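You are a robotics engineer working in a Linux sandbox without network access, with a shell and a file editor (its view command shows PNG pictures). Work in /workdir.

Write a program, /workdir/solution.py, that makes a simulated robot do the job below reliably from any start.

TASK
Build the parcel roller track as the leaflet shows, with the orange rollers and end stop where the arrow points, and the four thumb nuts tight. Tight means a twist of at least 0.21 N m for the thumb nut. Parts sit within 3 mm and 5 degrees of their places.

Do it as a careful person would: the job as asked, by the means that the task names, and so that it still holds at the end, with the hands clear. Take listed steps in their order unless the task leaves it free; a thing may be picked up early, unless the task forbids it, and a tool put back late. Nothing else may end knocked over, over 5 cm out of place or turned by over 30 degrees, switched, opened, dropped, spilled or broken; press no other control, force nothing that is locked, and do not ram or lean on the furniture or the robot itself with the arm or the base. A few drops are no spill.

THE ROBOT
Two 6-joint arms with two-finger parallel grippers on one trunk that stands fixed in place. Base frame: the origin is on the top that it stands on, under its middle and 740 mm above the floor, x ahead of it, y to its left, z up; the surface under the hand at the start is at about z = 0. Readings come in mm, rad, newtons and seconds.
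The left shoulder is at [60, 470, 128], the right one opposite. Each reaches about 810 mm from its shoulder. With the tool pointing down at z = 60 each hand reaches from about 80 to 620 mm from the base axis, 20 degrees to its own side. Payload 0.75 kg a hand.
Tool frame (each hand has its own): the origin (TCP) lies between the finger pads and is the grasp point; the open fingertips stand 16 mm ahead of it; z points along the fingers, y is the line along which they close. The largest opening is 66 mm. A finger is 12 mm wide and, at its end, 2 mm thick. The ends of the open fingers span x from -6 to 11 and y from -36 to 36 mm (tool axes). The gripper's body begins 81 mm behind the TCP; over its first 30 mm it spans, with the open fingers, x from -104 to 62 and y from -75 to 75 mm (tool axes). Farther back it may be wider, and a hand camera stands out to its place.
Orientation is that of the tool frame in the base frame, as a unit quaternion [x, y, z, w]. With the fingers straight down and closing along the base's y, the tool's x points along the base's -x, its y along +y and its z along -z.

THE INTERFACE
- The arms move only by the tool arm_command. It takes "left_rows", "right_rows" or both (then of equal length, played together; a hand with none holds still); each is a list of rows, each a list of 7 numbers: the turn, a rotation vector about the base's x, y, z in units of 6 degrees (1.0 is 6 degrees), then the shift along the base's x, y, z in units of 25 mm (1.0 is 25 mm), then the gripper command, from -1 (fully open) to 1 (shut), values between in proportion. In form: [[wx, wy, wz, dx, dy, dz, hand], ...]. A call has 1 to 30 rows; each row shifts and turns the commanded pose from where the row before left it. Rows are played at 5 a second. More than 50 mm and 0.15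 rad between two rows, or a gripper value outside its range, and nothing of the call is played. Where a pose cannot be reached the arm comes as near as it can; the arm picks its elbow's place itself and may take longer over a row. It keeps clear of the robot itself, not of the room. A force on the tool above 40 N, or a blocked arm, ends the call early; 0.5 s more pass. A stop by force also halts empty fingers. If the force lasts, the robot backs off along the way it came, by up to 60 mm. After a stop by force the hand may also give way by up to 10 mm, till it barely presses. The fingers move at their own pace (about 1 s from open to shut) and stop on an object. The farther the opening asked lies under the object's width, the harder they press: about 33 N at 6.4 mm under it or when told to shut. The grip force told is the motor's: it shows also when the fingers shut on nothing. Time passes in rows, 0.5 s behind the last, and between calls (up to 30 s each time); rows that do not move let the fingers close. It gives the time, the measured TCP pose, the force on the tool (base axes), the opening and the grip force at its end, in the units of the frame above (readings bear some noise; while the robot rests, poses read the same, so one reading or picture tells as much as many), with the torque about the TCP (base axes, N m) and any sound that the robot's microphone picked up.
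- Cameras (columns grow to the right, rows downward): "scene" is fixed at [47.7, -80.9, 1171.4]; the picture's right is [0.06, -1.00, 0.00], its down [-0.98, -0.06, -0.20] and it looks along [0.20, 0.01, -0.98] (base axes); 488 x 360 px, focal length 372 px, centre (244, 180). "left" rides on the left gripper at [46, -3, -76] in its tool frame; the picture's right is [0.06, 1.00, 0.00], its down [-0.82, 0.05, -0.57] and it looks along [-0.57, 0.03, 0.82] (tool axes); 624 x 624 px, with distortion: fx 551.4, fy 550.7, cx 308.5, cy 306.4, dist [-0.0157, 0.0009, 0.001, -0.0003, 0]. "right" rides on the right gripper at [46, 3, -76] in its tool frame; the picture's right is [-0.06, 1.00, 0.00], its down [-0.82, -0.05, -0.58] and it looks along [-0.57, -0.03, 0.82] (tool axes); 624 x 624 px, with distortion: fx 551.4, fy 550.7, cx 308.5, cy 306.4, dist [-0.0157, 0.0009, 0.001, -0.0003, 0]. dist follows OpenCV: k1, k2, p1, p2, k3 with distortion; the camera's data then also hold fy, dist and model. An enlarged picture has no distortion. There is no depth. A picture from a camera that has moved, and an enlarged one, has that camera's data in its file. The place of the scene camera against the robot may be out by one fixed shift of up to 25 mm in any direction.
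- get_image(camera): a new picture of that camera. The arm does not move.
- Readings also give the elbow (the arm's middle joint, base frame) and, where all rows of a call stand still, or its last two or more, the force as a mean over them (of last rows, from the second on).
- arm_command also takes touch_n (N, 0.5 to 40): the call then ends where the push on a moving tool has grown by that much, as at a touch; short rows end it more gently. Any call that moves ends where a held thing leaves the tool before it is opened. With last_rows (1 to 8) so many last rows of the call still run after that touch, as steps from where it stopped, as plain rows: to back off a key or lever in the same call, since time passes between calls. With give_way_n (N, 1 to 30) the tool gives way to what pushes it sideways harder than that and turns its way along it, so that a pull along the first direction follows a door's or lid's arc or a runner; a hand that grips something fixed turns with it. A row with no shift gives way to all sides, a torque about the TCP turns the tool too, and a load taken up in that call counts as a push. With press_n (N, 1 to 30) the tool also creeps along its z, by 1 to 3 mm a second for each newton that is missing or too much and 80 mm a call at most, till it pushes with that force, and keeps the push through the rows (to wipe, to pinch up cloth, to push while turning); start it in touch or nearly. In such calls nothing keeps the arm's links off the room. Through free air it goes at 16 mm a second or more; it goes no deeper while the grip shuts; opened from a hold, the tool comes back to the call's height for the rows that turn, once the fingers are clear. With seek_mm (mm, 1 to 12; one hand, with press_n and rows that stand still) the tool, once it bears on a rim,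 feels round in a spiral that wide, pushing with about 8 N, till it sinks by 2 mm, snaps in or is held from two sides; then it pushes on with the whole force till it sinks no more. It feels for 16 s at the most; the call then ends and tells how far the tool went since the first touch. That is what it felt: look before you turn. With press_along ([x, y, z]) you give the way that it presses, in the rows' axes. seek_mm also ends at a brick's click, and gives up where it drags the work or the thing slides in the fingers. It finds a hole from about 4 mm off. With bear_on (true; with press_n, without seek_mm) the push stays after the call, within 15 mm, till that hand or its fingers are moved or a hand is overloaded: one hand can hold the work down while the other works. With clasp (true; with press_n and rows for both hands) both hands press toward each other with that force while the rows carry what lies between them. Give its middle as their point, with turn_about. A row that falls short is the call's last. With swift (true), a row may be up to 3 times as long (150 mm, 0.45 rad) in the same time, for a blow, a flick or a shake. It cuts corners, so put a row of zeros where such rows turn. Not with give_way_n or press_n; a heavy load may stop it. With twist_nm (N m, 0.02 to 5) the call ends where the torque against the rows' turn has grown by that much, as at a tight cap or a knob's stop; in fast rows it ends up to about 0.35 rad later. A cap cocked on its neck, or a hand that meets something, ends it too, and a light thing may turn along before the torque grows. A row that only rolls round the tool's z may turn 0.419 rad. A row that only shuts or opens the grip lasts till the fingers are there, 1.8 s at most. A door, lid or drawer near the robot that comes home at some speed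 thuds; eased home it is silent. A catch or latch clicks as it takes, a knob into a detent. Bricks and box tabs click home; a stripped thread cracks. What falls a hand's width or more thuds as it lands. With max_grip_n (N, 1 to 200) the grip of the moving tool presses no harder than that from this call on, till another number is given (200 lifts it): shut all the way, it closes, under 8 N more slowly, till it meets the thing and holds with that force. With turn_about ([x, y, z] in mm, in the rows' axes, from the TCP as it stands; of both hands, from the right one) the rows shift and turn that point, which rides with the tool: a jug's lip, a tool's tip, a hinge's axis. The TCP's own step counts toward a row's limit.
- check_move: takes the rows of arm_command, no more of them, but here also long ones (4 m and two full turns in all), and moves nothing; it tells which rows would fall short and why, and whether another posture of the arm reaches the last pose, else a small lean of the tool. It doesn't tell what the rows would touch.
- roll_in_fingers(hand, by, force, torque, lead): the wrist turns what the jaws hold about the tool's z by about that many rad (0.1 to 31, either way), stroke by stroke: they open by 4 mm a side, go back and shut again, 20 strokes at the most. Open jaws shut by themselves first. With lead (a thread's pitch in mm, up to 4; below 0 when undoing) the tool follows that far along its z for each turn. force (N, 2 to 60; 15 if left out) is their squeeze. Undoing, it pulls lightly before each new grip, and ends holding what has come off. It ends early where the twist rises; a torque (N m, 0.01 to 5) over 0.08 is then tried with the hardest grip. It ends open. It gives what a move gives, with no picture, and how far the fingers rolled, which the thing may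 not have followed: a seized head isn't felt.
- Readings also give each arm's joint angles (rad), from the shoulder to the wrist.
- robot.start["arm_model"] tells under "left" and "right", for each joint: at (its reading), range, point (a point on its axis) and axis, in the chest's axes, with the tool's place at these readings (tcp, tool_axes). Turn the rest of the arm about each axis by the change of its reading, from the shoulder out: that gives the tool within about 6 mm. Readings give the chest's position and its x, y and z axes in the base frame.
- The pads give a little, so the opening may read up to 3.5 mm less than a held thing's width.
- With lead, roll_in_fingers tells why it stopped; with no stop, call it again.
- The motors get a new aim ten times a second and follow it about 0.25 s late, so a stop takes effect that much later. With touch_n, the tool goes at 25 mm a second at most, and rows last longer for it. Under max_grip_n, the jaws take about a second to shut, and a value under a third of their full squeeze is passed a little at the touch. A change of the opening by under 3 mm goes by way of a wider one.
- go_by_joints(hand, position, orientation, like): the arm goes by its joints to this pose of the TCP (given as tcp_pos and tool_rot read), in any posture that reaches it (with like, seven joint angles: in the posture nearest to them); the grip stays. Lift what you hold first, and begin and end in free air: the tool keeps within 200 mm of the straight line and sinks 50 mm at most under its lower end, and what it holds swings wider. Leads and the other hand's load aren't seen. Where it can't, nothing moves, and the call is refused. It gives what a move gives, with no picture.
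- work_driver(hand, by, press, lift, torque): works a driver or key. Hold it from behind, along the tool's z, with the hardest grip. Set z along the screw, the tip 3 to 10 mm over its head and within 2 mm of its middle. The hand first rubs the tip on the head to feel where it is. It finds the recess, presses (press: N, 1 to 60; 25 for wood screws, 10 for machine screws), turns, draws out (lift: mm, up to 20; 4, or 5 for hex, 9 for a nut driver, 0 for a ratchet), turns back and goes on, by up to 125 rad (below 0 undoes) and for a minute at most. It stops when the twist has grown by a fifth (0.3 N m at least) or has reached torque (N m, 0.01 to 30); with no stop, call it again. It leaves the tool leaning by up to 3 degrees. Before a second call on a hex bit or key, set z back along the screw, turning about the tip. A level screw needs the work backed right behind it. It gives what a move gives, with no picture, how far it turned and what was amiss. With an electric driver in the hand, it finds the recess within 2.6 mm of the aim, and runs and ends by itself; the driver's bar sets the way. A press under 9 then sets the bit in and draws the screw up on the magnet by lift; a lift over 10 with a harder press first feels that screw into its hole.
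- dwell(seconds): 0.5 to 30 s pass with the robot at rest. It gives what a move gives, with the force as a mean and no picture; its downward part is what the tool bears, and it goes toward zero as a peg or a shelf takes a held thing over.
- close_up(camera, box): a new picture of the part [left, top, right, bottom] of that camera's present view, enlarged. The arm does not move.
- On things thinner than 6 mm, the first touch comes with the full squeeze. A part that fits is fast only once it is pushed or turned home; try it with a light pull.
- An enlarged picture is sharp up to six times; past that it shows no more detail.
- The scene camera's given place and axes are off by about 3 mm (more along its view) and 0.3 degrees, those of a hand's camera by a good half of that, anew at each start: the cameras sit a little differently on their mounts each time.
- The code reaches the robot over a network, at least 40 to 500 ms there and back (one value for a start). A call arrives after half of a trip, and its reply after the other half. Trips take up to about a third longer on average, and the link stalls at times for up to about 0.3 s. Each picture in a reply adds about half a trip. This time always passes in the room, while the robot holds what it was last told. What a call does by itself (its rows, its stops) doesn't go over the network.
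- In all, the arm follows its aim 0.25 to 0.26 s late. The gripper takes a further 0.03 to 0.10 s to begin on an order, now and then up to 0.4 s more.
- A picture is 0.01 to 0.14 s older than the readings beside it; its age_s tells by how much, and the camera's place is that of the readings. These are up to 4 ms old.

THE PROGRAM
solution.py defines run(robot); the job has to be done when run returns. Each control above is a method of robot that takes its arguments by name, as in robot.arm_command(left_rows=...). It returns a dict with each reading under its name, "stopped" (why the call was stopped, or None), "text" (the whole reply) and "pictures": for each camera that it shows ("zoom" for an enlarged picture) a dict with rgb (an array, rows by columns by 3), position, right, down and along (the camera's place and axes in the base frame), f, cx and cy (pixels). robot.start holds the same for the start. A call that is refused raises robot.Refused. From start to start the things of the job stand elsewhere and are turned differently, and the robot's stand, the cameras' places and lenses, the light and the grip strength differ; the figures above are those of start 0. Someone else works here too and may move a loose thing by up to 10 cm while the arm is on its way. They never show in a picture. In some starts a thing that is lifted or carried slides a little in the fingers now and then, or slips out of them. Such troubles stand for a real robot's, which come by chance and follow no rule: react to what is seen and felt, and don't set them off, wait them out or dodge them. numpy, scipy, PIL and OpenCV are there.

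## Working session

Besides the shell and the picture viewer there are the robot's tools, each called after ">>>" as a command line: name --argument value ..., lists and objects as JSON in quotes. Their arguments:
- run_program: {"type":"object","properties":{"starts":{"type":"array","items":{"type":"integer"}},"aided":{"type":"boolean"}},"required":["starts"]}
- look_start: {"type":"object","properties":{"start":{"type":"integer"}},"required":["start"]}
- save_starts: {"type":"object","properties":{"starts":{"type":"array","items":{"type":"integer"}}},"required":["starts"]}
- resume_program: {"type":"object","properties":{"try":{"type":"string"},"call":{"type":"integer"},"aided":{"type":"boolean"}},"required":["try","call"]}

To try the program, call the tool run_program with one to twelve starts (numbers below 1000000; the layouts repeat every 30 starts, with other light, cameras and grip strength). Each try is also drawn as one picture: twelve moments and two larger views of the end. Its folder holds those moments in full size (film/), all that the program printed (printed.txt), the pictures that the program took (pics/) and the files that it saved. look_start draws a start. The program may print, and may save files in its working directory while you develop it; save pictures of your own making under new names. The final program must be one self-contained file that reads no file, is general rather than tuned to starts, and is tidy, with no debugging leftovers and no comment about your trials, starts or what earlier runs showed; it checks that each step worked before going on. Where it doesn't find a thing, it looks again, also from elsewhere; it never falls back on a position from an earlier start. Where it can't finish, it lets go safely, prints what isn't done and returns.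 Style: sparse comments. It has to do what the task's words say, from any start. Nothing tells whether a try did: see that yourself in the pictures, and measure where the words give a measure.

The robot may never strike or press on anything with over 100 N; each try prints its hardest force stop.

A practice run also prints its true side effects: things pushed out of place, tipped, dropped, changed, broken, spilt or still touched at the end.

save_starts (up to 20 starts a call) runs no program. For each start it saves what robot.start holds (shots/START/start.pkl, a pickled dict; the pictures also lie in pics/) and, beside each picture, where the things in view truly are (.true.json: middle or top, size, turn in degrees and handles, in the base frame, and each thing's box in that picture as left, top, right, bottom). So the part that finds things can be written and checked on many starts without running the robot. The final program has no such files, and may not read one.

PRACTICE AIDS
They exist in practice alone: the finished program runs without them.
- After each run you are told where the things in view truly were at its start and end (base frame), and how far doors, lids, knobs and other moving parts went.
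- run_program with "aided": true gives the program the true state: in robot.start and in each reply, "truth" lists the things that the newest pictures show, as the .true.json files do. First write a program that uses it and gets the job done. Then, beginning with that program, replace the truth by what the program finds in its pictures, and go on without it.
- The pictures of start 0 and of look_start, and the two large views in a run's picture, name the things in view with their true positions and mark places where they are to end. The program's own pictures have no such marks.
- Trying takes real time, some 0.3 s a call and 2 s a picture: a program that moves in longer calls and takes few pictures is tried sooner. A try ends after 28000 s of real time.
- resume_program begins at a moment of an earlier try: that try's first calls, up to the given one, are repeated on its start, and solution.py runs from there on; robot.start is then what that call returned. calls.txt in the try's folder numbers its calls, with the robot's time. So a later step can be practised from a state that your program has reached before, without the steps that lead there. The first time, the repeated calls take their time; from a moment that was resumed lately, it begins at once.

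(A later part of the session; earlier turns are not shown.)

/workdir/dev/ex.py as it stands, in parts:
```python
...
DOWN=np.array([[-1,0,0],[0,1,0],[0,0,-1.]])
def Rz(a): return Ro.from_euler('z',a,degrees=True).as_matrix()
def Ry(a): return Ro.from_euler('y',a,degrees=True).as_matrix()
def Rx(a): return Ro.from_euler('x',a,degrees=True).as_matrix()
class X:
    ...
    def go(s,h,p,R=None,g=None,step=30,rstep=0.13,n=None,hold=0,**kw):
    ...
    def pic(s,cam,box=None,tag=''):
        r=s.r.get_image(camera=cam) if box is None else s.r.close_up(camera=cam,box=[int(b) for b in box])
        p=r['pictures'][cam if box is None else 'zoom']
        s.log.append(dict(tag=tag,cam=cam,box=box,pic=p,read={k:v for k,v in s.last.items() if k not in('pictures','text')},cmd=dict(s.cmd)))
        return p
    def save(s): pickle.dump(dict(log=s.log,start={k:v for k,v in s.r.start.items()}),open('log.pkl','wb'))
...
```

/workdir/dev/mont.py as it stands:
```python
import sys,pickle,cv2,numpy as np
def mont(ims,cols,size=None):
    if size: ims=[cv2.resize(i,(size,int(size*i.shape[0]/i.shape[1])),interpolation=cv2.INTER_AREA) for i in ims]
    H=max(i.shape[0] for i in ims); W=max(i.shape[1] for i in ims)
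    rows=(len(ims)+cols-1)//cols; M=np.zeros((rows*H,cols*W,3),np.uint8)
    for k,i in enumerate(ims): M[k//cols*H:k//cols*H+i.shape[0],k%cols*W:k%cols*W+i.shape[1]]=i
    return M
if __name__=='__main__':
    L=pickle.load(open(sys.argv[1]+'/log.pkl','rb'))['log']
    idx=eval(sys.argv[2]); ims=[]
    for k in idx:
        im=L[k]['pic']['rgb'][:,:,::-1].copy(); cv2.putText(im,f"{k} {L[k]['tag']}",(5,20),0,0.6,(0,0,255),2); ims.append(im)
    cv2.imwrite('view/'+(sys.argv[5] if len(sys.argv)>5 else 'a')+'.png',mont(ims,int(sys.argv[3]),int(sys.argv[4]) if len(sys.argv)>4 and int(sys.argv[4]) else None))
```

>>> run_program --starts '[0]' --aided true

```text
start 0: the program ran to its end; ended at 97 s after 72 calls; force stops 0; side effects: none; picture: runs/007_start0/film.png
truly, at the start (base frame, mm): track bed middle [218.0, 5.0, 39.0], turned 80.0 degrees; notched rail middle [306.0, 244.0, 15.0], turned 179.0 degrees; guide bar middle [355.0, 298.0, 8.0], turned 4.0 degrees; spacer middle [356.0, 67.0, 6.0], turned -172.0 degrees; notched rail middle [329.0, -208.0, 15.0], turned -7.0 degrees; guide bar middle [381.0, -270.0, 8.0], turned 0.0 degrees; spacer middle [486.0, -307.0, 6.0], turned -76.0 degrees; end stop middle [464.0, 29.0, 12.0], turned 14.0 degrees; steel roller middle [257.0, 400.0, 24.0], turned 0.0 degrees; steel roller middle [257.0, -380.0, 24.0], turned 0.0 degrees; steel roller middle [369.0, 400.0, 24.0], turned 0.0 degrees; steel roller middle [371.0, -380.0, 24.0], turned 0.0 degrees; steel roller middle [425.0, 400.0, 24.0], turned 0.0 degrees; brake roller middle [315.0, 400.0, 24.0], turned 0.0 degrees; brake roller middle [313.0, -380.0, 24.0], turned 0.0 degrees; thumb nut middle [493.0, 162.0, 8.0], turned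 -48.0 degrees
truly, at the end (base frame, mm): track bed middle [218.0, 5.0, 39.0], turned 80.0 degrees; notched rail middle [311.0, 245.0, 15.0], turned 180.0 degrees; guide bar middle [355.0, 298.0, 8.0], turned 4.0 degrees; spacer middle [356.0, 67.0, 6.0], turned -172.0 degrees; notched rail middle [329.0, -208.0, 15.0], turned -7.0 degrees; guide bar middle [381.0, -270.0, 8.0], turned 0.0 degrees; spacer middle [486.0, -307.0, 6.0], turned -76.0 degrees; end stop middle [464.0, 29.0, 12.0], turned 14.0 degrees; steel roller middle [257.0, 400.0, 24.0], turned 0.0 degrees; steel roller middle [257.0, -380.0, 24.0], turned 0.0 degrees; steel roller middle [369.0, 400.0, 24.0], turned 0.0 degrees; steel roller middle [371.0, -380.0, 24.0], turned 0.0 degrees; steel roller middle [425.0, 400.0, 24.0], turned 0.0 degrees; brake roller middle [315.0, 400.0, 24.0], turned 0.0 degrees; thumb nut middle [493.0, 162.0, 8.0], turned -48.0 degrees; thumb nut middle [397.0, 158.0, 8.0], turned -150.0 degrees

right_joint angles: [0.6, -0.271, 0.0, 2.232, 0.983, 0.869, -1.513]
right_elbow: [38.0, -482.9, 435.1]
left joints allow a turn about the tool's z of: [3.665, -2.269]
chest position: [-0.1, 0.2, 127.9]
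chest axes: [[1.0, 0.0, 0.0], [0.0, 1.0, 0.0], [0.0, 0.0, 1.0]]
[{'name': 'notched rail', 'centre': [273.0, -3.0, 106.0], 'size': [312.0, 18.0, 30.0], 'yaw': 80.0, 'tilt': 3, 'foot_top_z': [83.0, 129.0]}, {'name': 'notched rail', 'centre': [329.0, -208.0, 15.0], 'size': [312.0, 18.0, 30.0], 'yaw': -7.0, 'tilt': 0, 'foot_top_z': [0.0, 30.0]}]
time: 74.2
left_tcp_pos: [305.9, 245.5, 19.6]
left_tool_rot: [0.012, 0.985, 0.002, 0.171]
left_force: [-1.0, 3.1, 0.5]
left_mean force: [-1.76, 1.9, 0.58]
left_moment: [-0.06, -0.04, -0.05]
left_grip_width: 17.5
left_grip_force: 32.9
left_joint angles: [0.899, 0.065, 0.0, 2.311, -0.483, 0.604, 1.253]
left_elbow: [110.6, 407.2, 422.8]
right_tcp_pos: [230.6, -301.2, 231.2]
right_tool_rot: [-0.682, 0.683, 0.189, 0.182]
right_force: [-0.6, -0.1, -0.8]
right_mean force: [0.39, 0.13, -0.35]
right_moment: [0.05, 0.0, -0.01]
right_grip_width: 66.1
right_grip_force: 0.0
right_joint angles: [0.375, -0.581, 0.0, 2.178, 0.504, 1.368, -1.253]
right_elbow: [-44.7, -514.0, 410.0]
left joints allow a turn about the tool's z of: [4.189, -1.745]
chest position: [-0.1, 0.2, 127.9]
chest axes: [[1.0, 0.0, 0.0], [0.0, 1.0, 0.0], [0.0, 0.0, 1.0]]
time: 76.9
left_tcp_pos: [305.4, 245.2, 121.6]
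left_tool_rot: [0.012, 0.986, 0.009, 0.164]
left_force: [0.4, 0.2, -3.7]
left_mean force: [0.23, -0.3, -4.29]
left_moment: [-0.05, -0.09, -0.06]
left_grip_width: 17.5
left_grip_force: 32.9
left_joint angles: [0.899, -0.141, 0.0, 2.135, -0.323, 0.974, 1.033]
left_elbow: [70.4, 455.6, 432.6]
right_tcp_pos: [230.6, -301.2, 231.3]
right_tool_rot: [-0.681, 0.683, 0.188, 0.183]
right_force: [0.9, 0.6, -0.8]
right_mean force: [0.49, 0.86, -0.21]
right_moment: [0.02, 0.02, 0.01]
right_grip_width: 66.1
right_grip_force: 0.0
right_joint angles: [0.375, -0.581, 0.0, 2.178, 0.504, 1.368, -1.253]
right_elbow: [-44.7, -514.0, 410.0]
left joints allow a turn about the tool's z of: [4.014, -1.92]
chest position: [-0.1, 0.2, 127.9]
chest axes: [[1.0, 0.0, 0.0], [0.0, 1.0, 0.0], [0.0, 0.0, 1.0]]
[{'name': 'notched rail', 'centre': [275.0, -7.0, 109.0], 'size': [312.0, 18.0, 30.0], 'yaw': 80.0, 'tilt': 3, 'foot_top_z': [86.0, 132.0]}, {'name': 'notched rail', 'centre': [329.0, -208.0, 15.0], 'size': [312.0, 18.0, 30.0], 'yaw': -7.0, 'tilt': 0, 'foot_top_z': [0.0, 30.0]}]
```

```bash
cd /workdir; python3 dev/mont.py runs/007_start0 "range(0,13)" 4 480 a;  python3 dev/mont.py runs/007_start0 "range(13,29)" 4 480 b; head -8 runs/007_start0/printed.txt
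```

```text
-1 66.1 0.0
-0.5 50.3 0.1
0 33.1 0.0
0.2 26.0 0.0
0.45 18.2 0.1
0.7 10.2 0.0
1 0.0 26.0
time: 40.5
```

View /workdir/view/a.png

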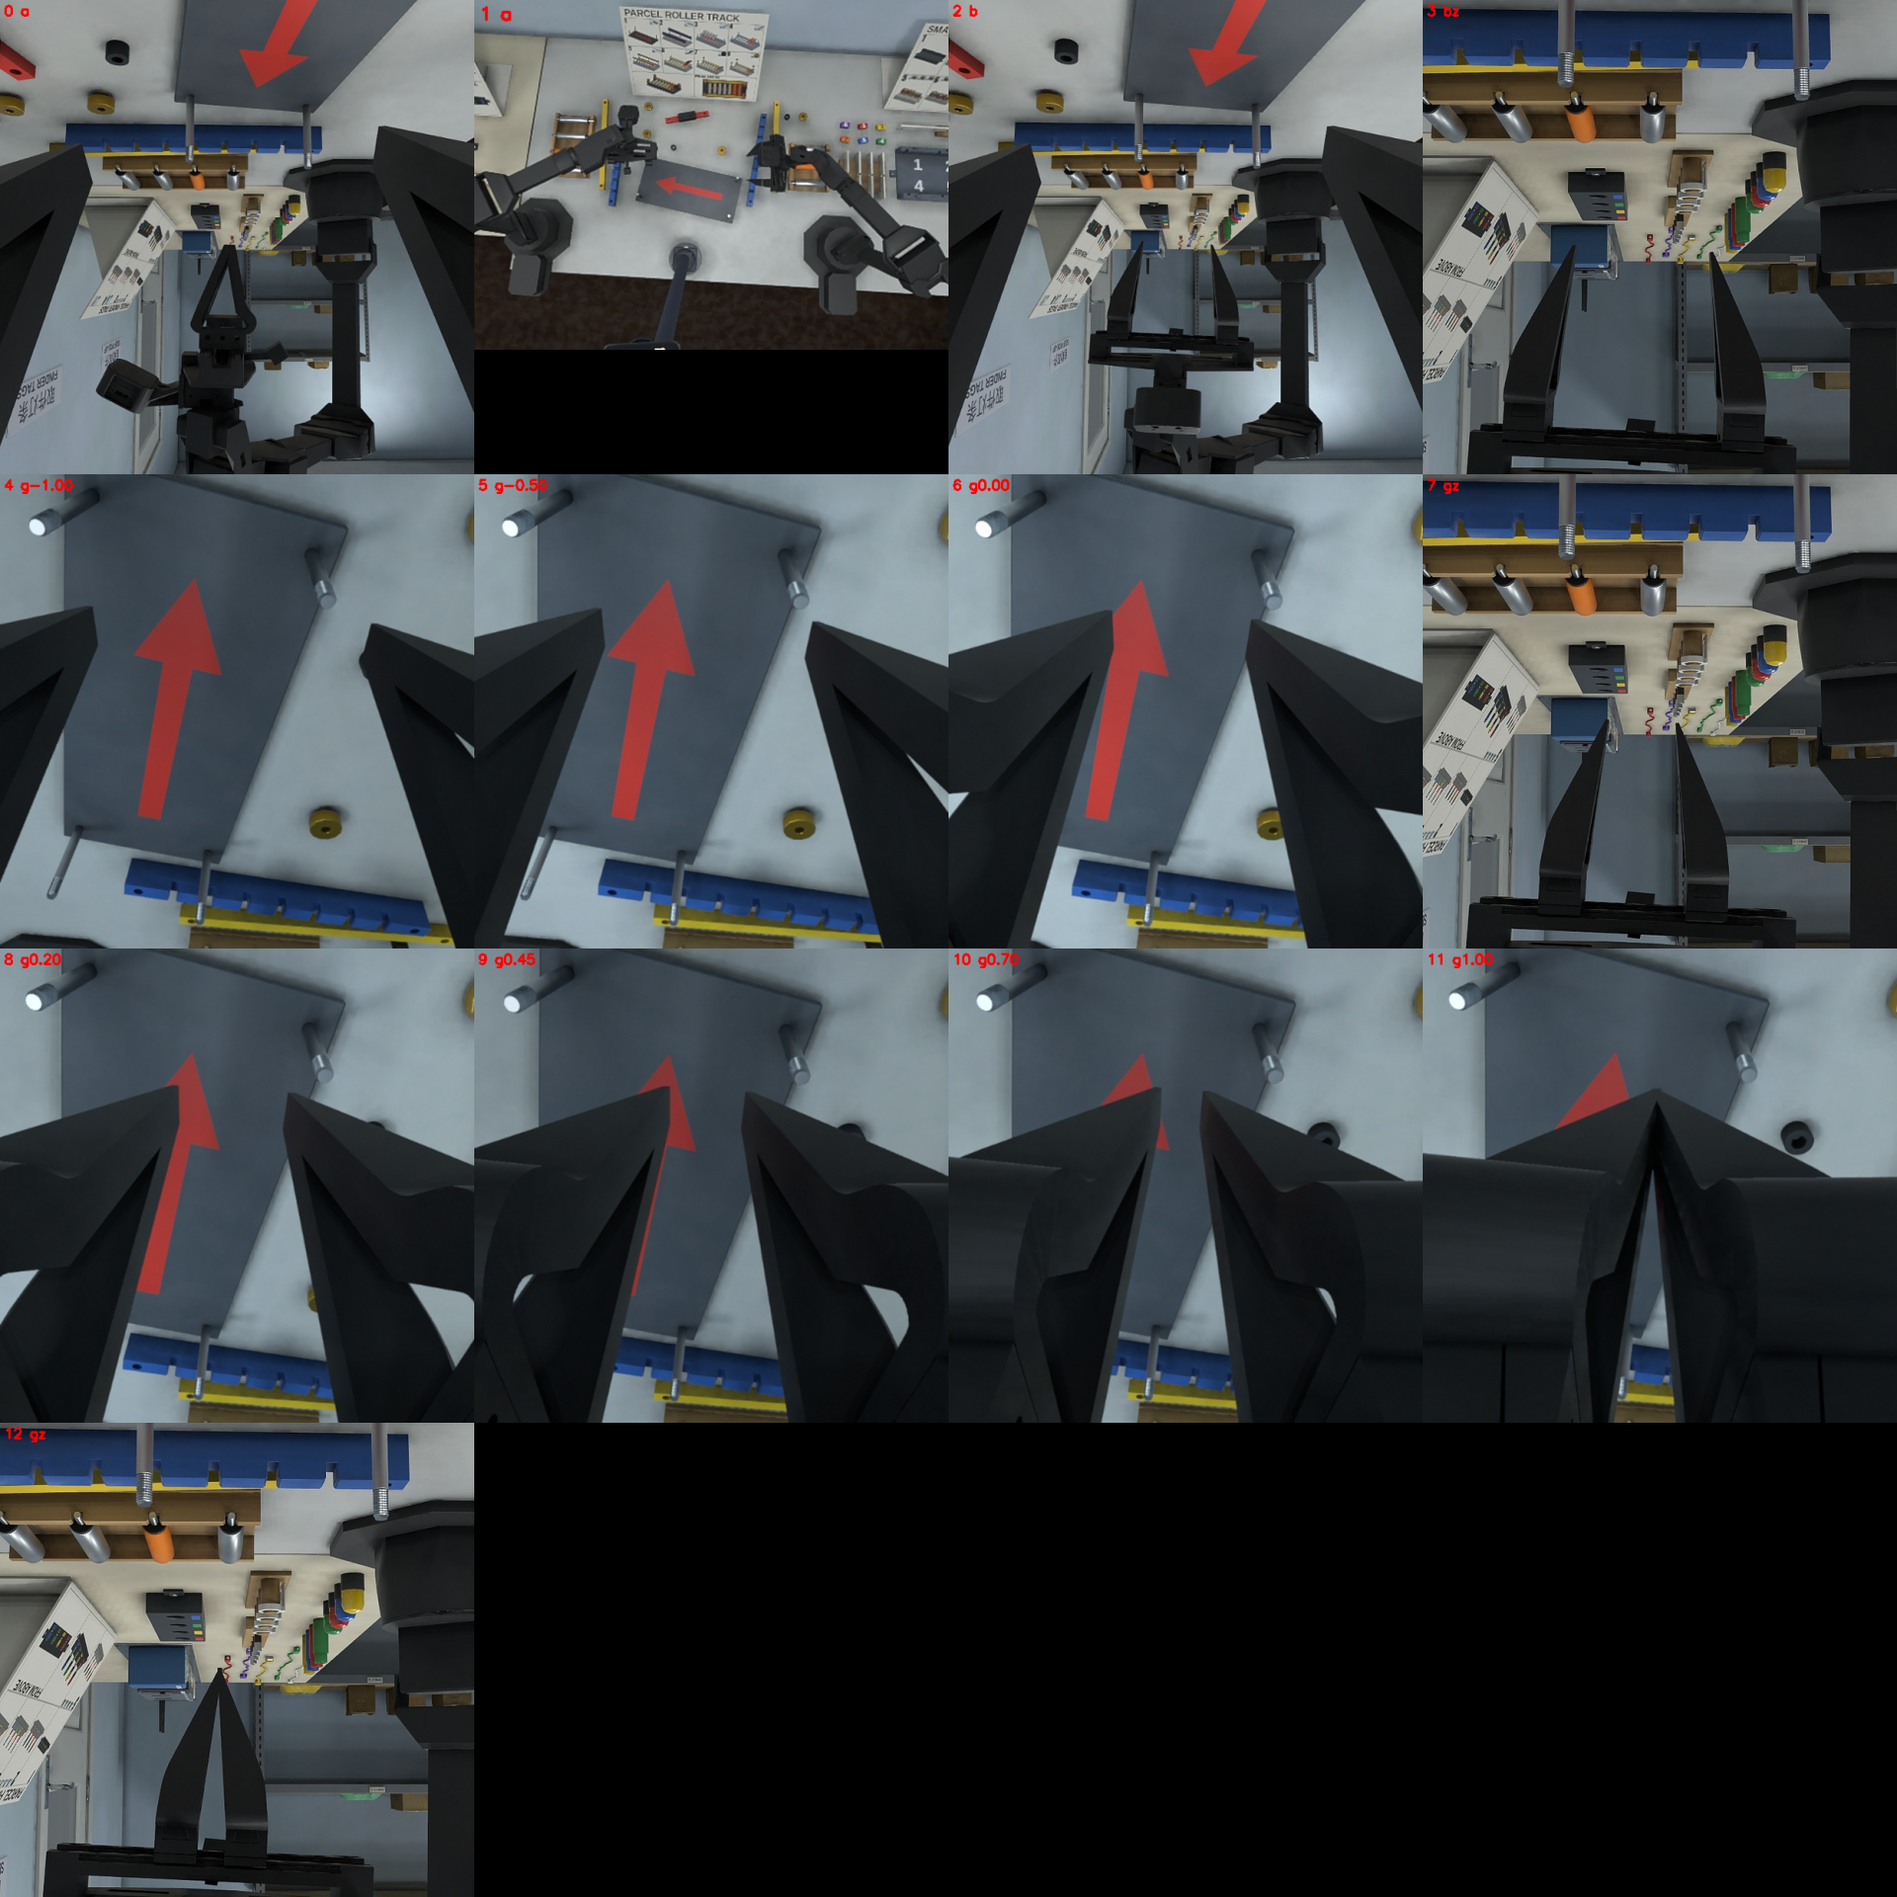

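View /workdir/view/b.png

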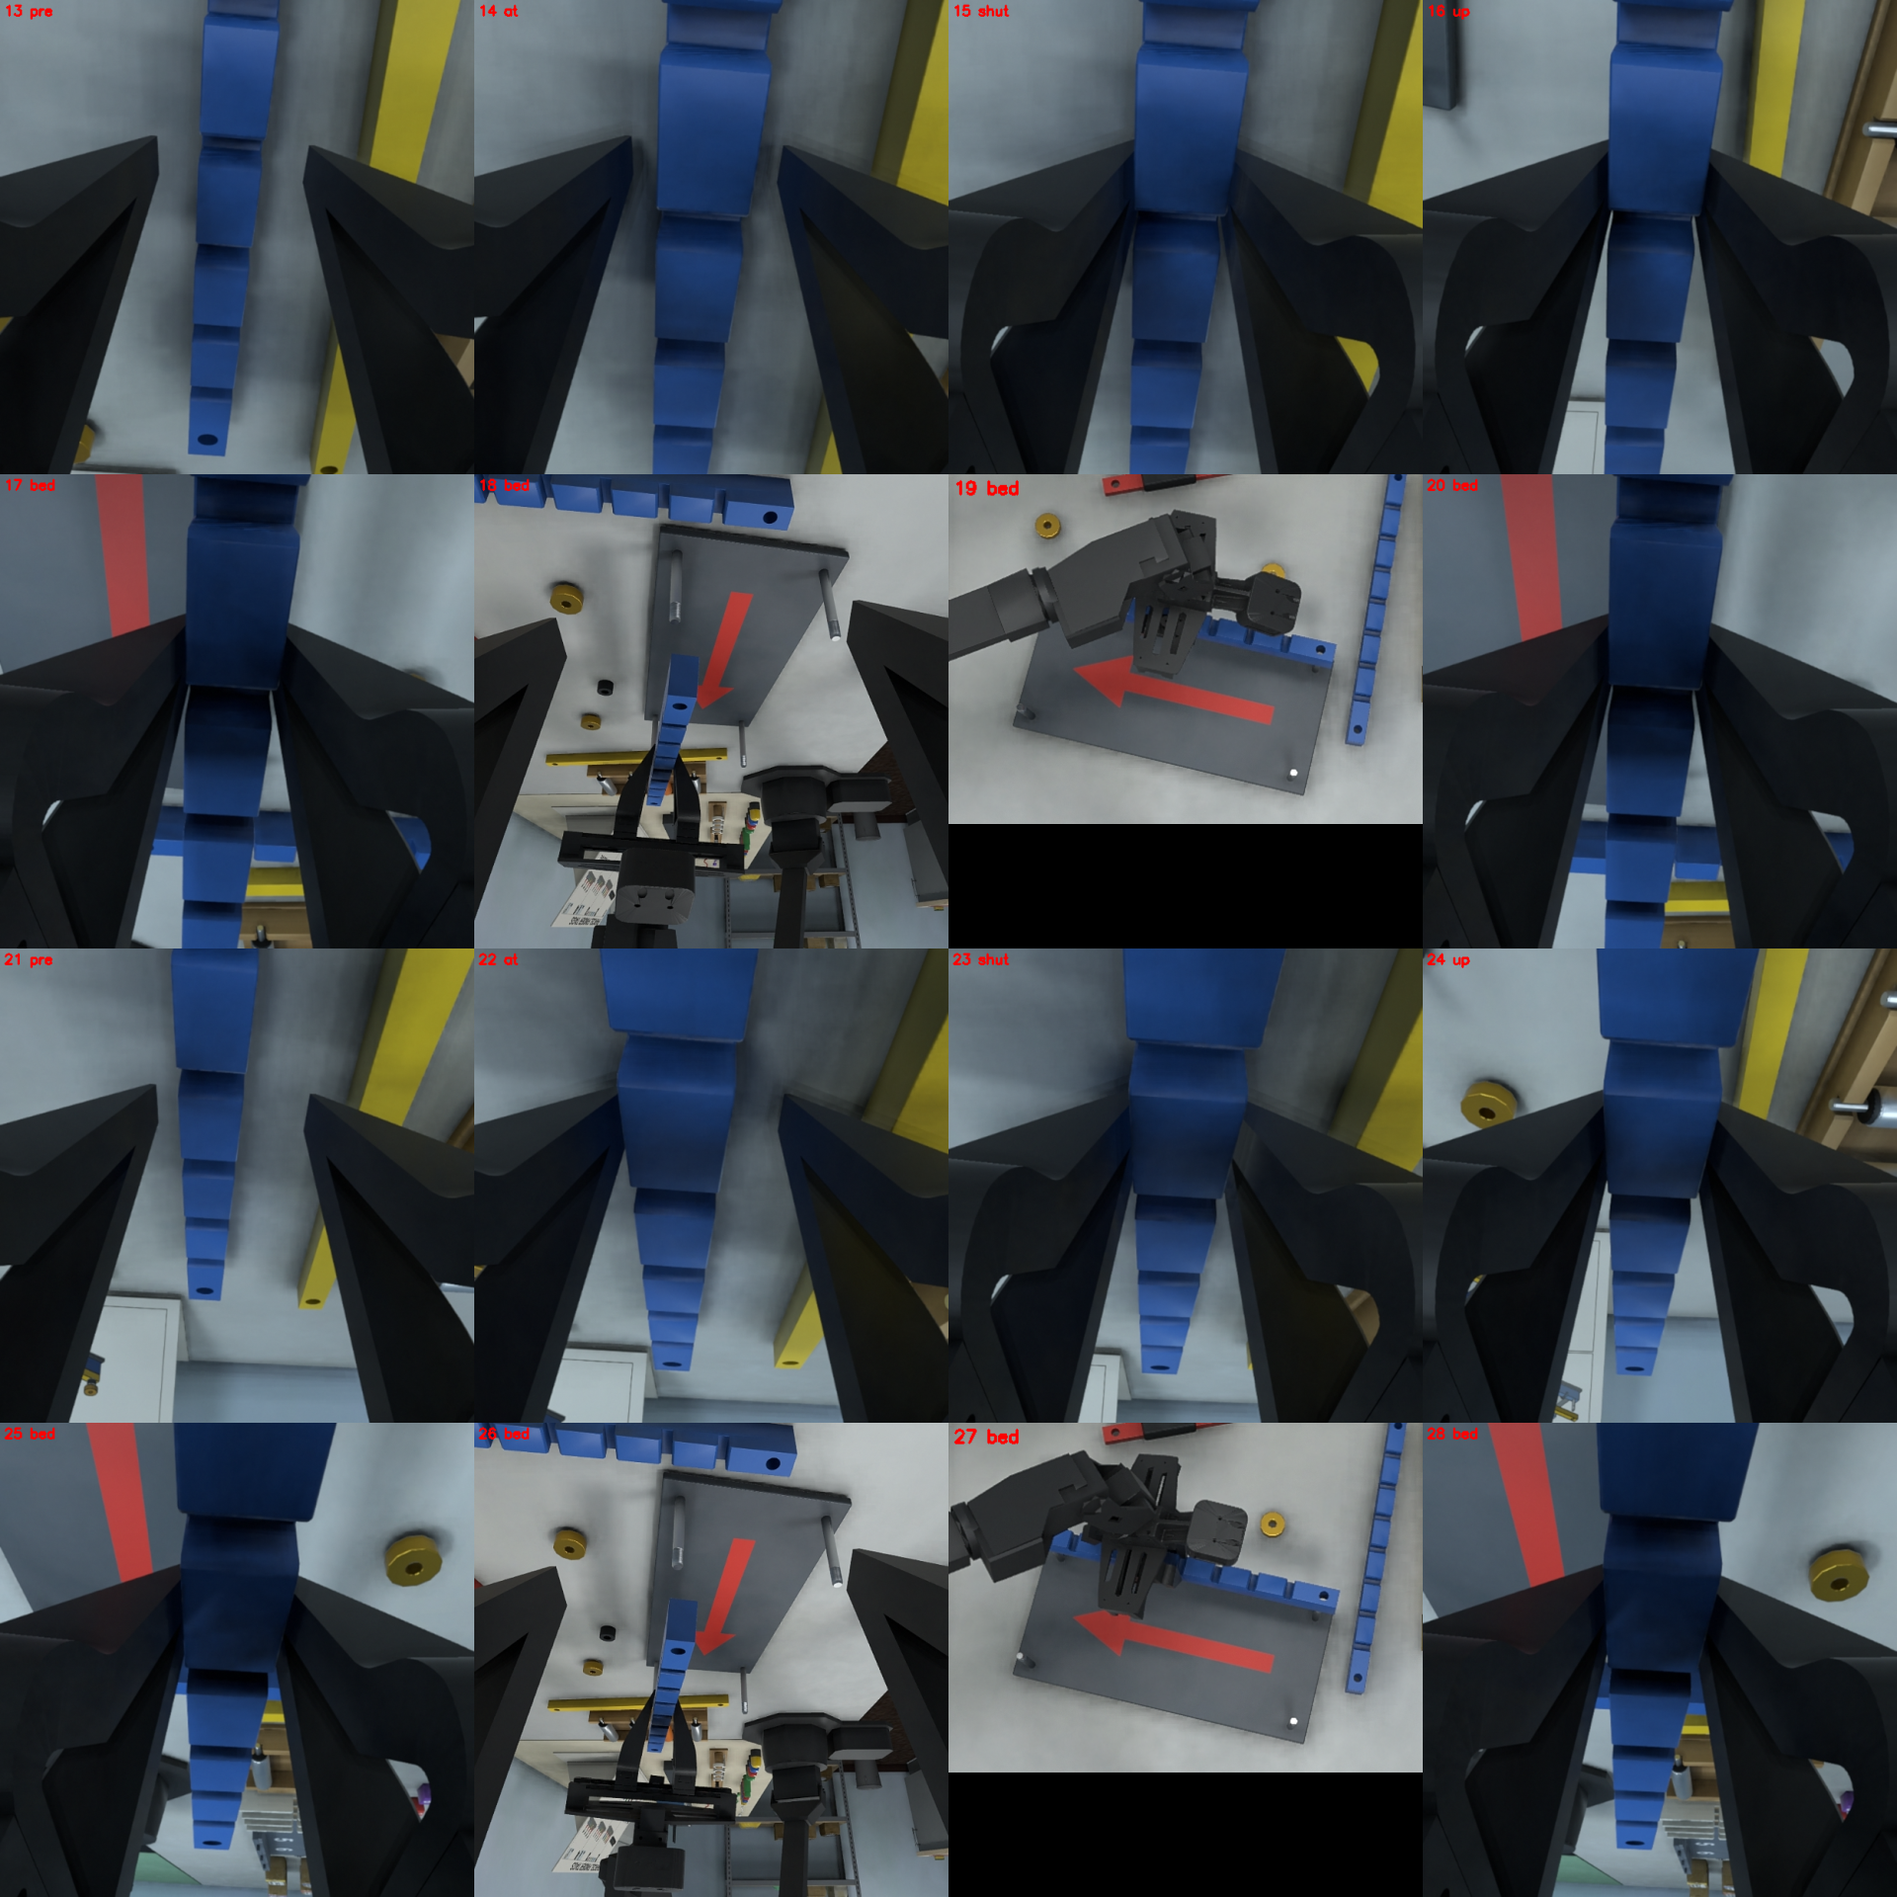

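```bash
cd /workdir; cat > solution.py <<'E'
import sys; sys.path.insert(0,'/workdir/dev')
from ex import *
def run(robot):
    x=X(robot); rng=np.random.default_rng(int(robot.start['left_tcp_pos'][0]*10))
    bed=[t for t in robot.start['truth'] if t['name']=='track bed'][0]['centre']
    x.go('right',[250,-450,300]); x.go('left',[250,450,300]); x.pic('scene')
    for h,s in(('left',1),('right',-1)):
        yaw=0
        for i in range(22):
            for t in range(100):
                yaw=-s*(10+i*7 if i<18 else 130-(i-17)*40)+rng.normal()*15; pitch=rng.uniform(-25,20); roll=rng.normal()*8
                T=np.array([rng.uniform(200,380),bed[1]+s*rng.uniform(-40,260),0]); R=Rz(yaw)@Ry(pitch)@Rx(roll)@DOWN
                c=T-R@np.array([-.57,0,.82])*rng.uniform(230,420); p=c-R@[46,0,-76]
                w=p-R[:,2]*200-[60,s*470,128]
                if 125<p[2]<330 and 140<p[0]<400 and 260<np.linalg.norm(w)<580 and s*p[1]<480: break
            x.go(h,p,R,hold=2); x.pic(h)
        x.go(h,[250,s*450,300],DOWN)
    x.save()
E
```

```text
(no output)
```

>>> run_program --starts '[0,3,8,19]' --aided true

```text
start 0: the program ran to its end; ended at 108 s after 93 calls; force stops 0; side effects: none; picture: runs/008_start0/film.png
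truly, at the start (base frame, mm): track bed middle [218.0, 5.0, 39.0], turned 80.0 degrees; notched rail middle [306.0, 244.0, 15.0], turned 179.0 degrees; guide bar middle [355.0, 298.0, 8.0], turned 4.0 degrees; spacer middle [356.0, 67.0, 6.0], turned -172.0 degrees; notched rail middle [329.0, -208.0, 15.0], turned -7.0 degrees; guide bar middle [381.0, -270.0, 8.0], turned 0.0 degrees; spacer middle [486.0, -307.0, 6.0], turned -76.0 degrees; end stop middle [464.0, 29.0, 12.0], turned 14.0 degrees; steel roller middle [257.0, 400.0, 24.0], turned 0.0 degrees; steel roller middle [257.0, -380.0, 24.0], turned 0.0 degrees; steel roller middle [369.0, 400.0, 24.0], turned 0.0 degrees; steel roller middle [371.0, -380.0, 24.0], turned 0.0 degrees; steel roller middle [425.0, 400.0, 24.0], turned 0.0 degrees; brake roller middle [315.0, 400.0, 24.0], turned 0.0 degrees; brake roller middle [313.0, -380.0, 24.0], turned 0.0 degrees; thumb nut middle [493.0, 162.0, 8.0], turned -48.0 degrees
truly, at the end (base frame, mm): track bed middle [218.0, 5.0, 39.0], turned 80.0 degrees; notched rail middle [306.0, 244.0, 15.0], turned 179.0 degrees; guide bar middle [355.0, 298.0, 8.0], turned 4.0 degrees; spacer middle [356.0, 67.0, 6.0], turned -172.0 degrees; notched rail middle [329.0, -208.0, 15.0], turned -7.0 degrees; guide bar middle [381.0, -270.0, 8.0], turned 0.0 degrees; spacer middle [486.0, -307.0, 6.0], turned -76.0 degrees; end stop middle [464.0, 29.0, 12.0], turned 14.0 degrees; steel roller middle [257.0, 400.0, 24.0], turned 0.0 degrees; steel roller middle [257.0, -380.0, 24.0], turned 0.0 degrees; steel roller middle [369.0, 400.0, 24.0], turned 0.0 degrees; steel roller middle [371.0, -380.0, 24.0], turned 0.0 degrees; steel roller middle [425.0, 400.0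, 24.0], turned 0.0 degrees; brake roller middle [315.0, 400.0, 24.0], turned 0.0 degrees; brake roller middle [313.0, -380.0, 24.0], turned 0.0 degrees; thumb nut middle [493.0, 162.0, 8.0], turned -48.0 degrees

start 3: the program ran to its end; ended at 148 s after 93 calls; force stops 0; side effects: none; picture: runs/008_start3/film.png
truly, at the start (base frame, mm): track bed middle [224.0, 5.0, 39.0], turned 96.0 degrees; notched rail middle [381.0, 254.0, 15.0], turned -1.0 degrees; guide bar middle [354.0, 305.0, 8.0], turned -2.0 degrees; spacer middle [427.0, -114.0, 6.0], turned 64.0 degrees; notched rail middle [347.0, -227.0, 15.0], turned 2.0 degrees; guide bar middle [328.0, -278.0, 8.0], turned 5.0 degrees; spacer middle [397.0, 40.0, 6.0], turned 45.0 degrees; end stop middle [487.0, -15.0, 12.0], turned -6.0 degrees; steel roller middle [257.0, 400.0, 24.0], turned 0.0 degrees; steel roller middle [257.0, -380.0, 24.0], turned 0.0 degrees; steel roller middle [369.0, 400.0, 24.0], turned 0.0 degrees; steel roller middle [371.0, -380.0, 24.0], turned 0.0 degrees; steel roller middle [425.0, 400.0, 24.0], turned 0.0 degrees; brake roller middle [315.0, 400.0, 24.0], turned 0.0 degrees; brake roller middle [313.0, -380.0, 24.0], turned 0.0 degrees; thumb nut middle [541.0, 384.0, 8.0], turned 8.0 degrees
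truly, at the end (base frame, mm): track bed middle [224.0, 5.0, 39.0], turned 96.0 degrees; notched rail middle [381.0, 254.0, 15.0], turned -1.0 degrees; guide bar middle [354.0, 305.0, 8.0], turned -2.0 degrees; spacer middle [427.0, -114.0, 6.0], turned 64.0 degrees; notched rail middle [347.0, -227.0, 15.0], turned 2.0 degrees; guide bar middle [328.0, -278.0, 8.0], turned 5.0 degrees; spacer middle [397.0, 40.0, 6.0], turned 45.0 degrees; end stop middle [487.0, -15.0, 12.0], turned -6.0 degrees; steel roller middle [257.0, 400.0, 24.0], turned 0.0 degrees; steel roller middle [257.0, -380.0, 24.0], turned 0.0 degrees; steel roller middle [369.0, 400.0, 24.0], turned 0.0 degrees; steel roller middle [371.0, -380.0, 24.0], turned 0.0 degrees; steel roller middle [425.0, 400.0, 24.0], turned 0.0 degrees; brake roller middle [315.0, 400.0, 24.0], turned 0.0 degrees; brake roller middle [313.0, -380.0, 24.0], turned 0.0 degrees; thumb nut middle [541.0, 384.0, 8.0], turned 8.0 degrees

start 8: the program ran to its end; ended at 113 s after 93 calls; force stops 0; side effects: none; picture: runs/008_start8/film.png
truly, at the start (base frame, mm): track bed middle [251.0, 60.0, 39.0], turned -90.0 degrees; notched rail middle [170.0, 300.0, 15.0], turned -1.0 degrees; guide bar middle [371.0, 353.0, 8.0], turned 3.0 degrees; spacer middle [126.0, 101.0, 6.0], turned 112.0 degrees; notched rail middle [310.0, -142.0, 15.0], turned 2.0 degrees; guide bar middle [102.0, -237.0, 8.0], turned -180.0 degrees; spacer middle [125.0, 201.0, 6.0], turned -112.0 degrees; end stop middle [415.0, 148.0, 12.0], turned -175.0 degrees; steel roller middle [207.0, 450.0, 24.0], turned 0.0 degrees; steel roller middle [207.0, -330.0, 24.0], turned 0.0 degrees; steel roller middle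 [319.0, 450.0, 24.0], turned 0.0 degrees; steel roller middle [321.0, -330.0, 24.0], turned 0.0 degrees; steel roller middle [375.0, 450.0, 24.0], turned 0.0 degrees; brake roller middle [265.0, 450.0, 24.0], turned 0.0 degrees; brake roller middle [263.0, -330.0, 24.0], turned 0.0 degrees; thumb nut middle [436.0, -15.0, 8.0], turned 126.0 degrees
truly, at the end (base frame, mm): track bed middle [251.0, 60.0, 39.0], turned -90.0 degrees; notched rail middle [170.0, 300.0, 15.0], turned -1.0 degrees; guide bar middle [371.0, 353.0, 8.0], turned 3.0 degrees; spacer middle [126.0, 101.0, 6.0], turned 112.0 degrees; notched rail middle [310.0, -142.0, 15.0], turned 2.0 degrees; guide bar middle [102.0, -237.0, 8.0], turned -180.0 degrees; spacer middle [125.0, 201.0, 6.0], turned -112.0 degrees; end stop middle [415.0, 148.0, 12.0], turned -175.0 degrees; steel roller middle [207.0, 450.0, 24.0], turned 0.0 degrees; steel roller middle [207.0, -330.0, 24.0], turned 0.0 degrees; steel roller middle [319.0, 450.0, 24.0], turned 0.0 degrees; steel roller middle [321.0, -330.0, 24.0], turned 0.0 degrees; steel roller middle [375.0, 450.0, 24.0], turned 0.0 degrees; brake roller middle [265.0, 450.0, 24.0], turned 0.0 degrees; brake roller middle [263.0, -330.0, 24.0], turned 0.0 degrees; thumb nut middle [436.0, -15.0, 8.0], turned 126.0 degrees

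start 19: the program ran to its end; ended at 146 s after 93 calls; force stops 0; side effects: none; picture: runs/008_start19/film.png
truly, at the start (base frame, mm): track bed middle [288.0, 132.0, 39.0], turned -85.0 degrees; notched rail middle [364.0, 354.0, 15.0], turned -1.0 degrees; guide bar middle [401.0, 397.0, 8.0], turned 2.0 degrees; notched rail middle [233.0, -109.0, 15.0], turned 173.0 degrees; guide bar middle [381.0, -170.0, 8.0], turned 0.0 degrees; spacer middle [417.0, 72.0, 6.0], turned 49.0 degrees; end stop middle [482.0, 139.0, 12.0], turned -7.0 degrees; steel roller middle [257.0, 500.0, 24.0], turned 0.0 degrees; steel roller middle [257.0, -280.0, 24.0], turned 0.0 degrees; steel roller middle [369.0, 500.0, 24.0], turned 0.0 degrees; steel roller middle [371.0, -280.0, 24.0], turned 0.0 degrees; steel roller middle [425.0, 500.0, 24.0], turned 0.0 degrees; brake roller middle [315.0, 500.0, 24.0], turned 0.0 degrees; brake roller middle [313.0, -280.0, 24.0], turned 0.0 degrees; thumb nut middle [418.0, 142.0, 8.0], turned -139.0 degrees; thumb nut middle [408.0, 20.0, 8.0], turned 84.0 degrees
truly, at the end (base frame, mm): track bed middle [288.0, 132.0, 39.0], turned -85.0 degrees; notched rail middle [364.0, 354.0, 15.0], turned -1.0 degrees; guide bar middle [401.0, 397.0, 8.0], turned 2.0 degrees; notched rail middle [233.0, -109.0, 15.0], turned 173.0 degrees; guide bar middle [381.0, -170.0, 8.0], turned 0.0 degrees; spacer middle [417.0, 72.0, 6.0], turned 49.0 degrees; end stop middle [482.0, 139.0, 12.0], turned -7.0 degrees; steel roller middle [257.0, 500.0, 24.0], turned 0.0 degrees; steel roller middle [257.0, -280.0, 24.0], turned 0.0 degrees; steel roller middle [369.0, 500.0, 24.0], turned 0.0 degrees; steel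 roller middle [371.0, -280.0, 24.0], turned 0.0 degrees; steel roller middle [425.0, 500.0, 24.0], turned 0.0 degrees; brake roller middle [315.0, 500.0, 24.0], turned 0.0 degrees; brake roller middle [313.0, -280.0, 24.0], turned 0.0 degrees; thumb nut middle [418.0, 142.0, 8.0], turned -139.0 degrees; thumb nut middle [408.0, 20.0, 8.0], turned 84.0 degrees
```

```bash
cd /workdir; ls -la --time-style=full-iso runs/*/log.pkl runs/0{08,09,10,11}*/solution.py; grep -c STOP runs/0{08,09,10,11}*/printed.txt
```

```text
-rw-r--r-- 1 agent agent 35644617 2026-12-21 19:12:54.707580791 +0000 runs/005_start0/log.pkl
-rw-r--r-- 1 agent agent 87255898 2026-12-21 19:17:09.935587074 +0000 runs/006_start0/log.pkl
-rw-r--r-- 1 agent agent 34912840 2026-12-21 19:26:35.375600996 +0000 runs/007_start0/log.pkl
-rw-r--r-- 1 agent agent 54978974 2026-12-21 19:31:08.787607728 +0000 runs/008_start0/log.pkl
-rw-r--r-- 1 agent agent      998 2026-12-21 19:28:55.964490470 +0000 runs/008_start0/solution.py
-rw-r--r-- 1 agent agent 54979040 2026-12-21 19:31:23.551608091 +0000 runs/008_start19/log.pkl
-rw-r--r-- 1 agent agent      998 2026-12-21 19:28:54.377624061 +0000 runs/008_start19/solution.py
-rw-r--r-- 1 agent agent 54978969 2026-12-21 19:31:26.699608169 +0000 runs/008_start3/log.pkl
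-rw-r--r-- 1 agent agent      998 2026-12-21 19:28:54.740010958 +0000 runs/008_start3/solution.py
-rw-r--r-- 1 agent agent 54978974 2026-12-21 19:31:11.711607800 +0000 runs/008_start8/log.pkl
-rw-r--r-- 1 agent agent      998 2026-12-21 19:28:56.354115603 +0000 runs/008_start8/solution.py
runs/008_start0/printed.txt:0
runs/008_start19/printed.txt:0
runs/008_start3/printed.txt:0
runs/008_start8/printed.txt:0ls: cannot access 'runs/009*/solution.py': No such file or directory
ls: cannot access 'runs/010*/solution.py': No such file or directory
ls: cannot access 'runs/011*/solution.py': No such file or directory
grep: runs/009*/printed.txt: No such file or directory
grep: runs/010*/printed.txt: No such file or directory
grep: runs/011*/printed.txt: No such file or directory
```

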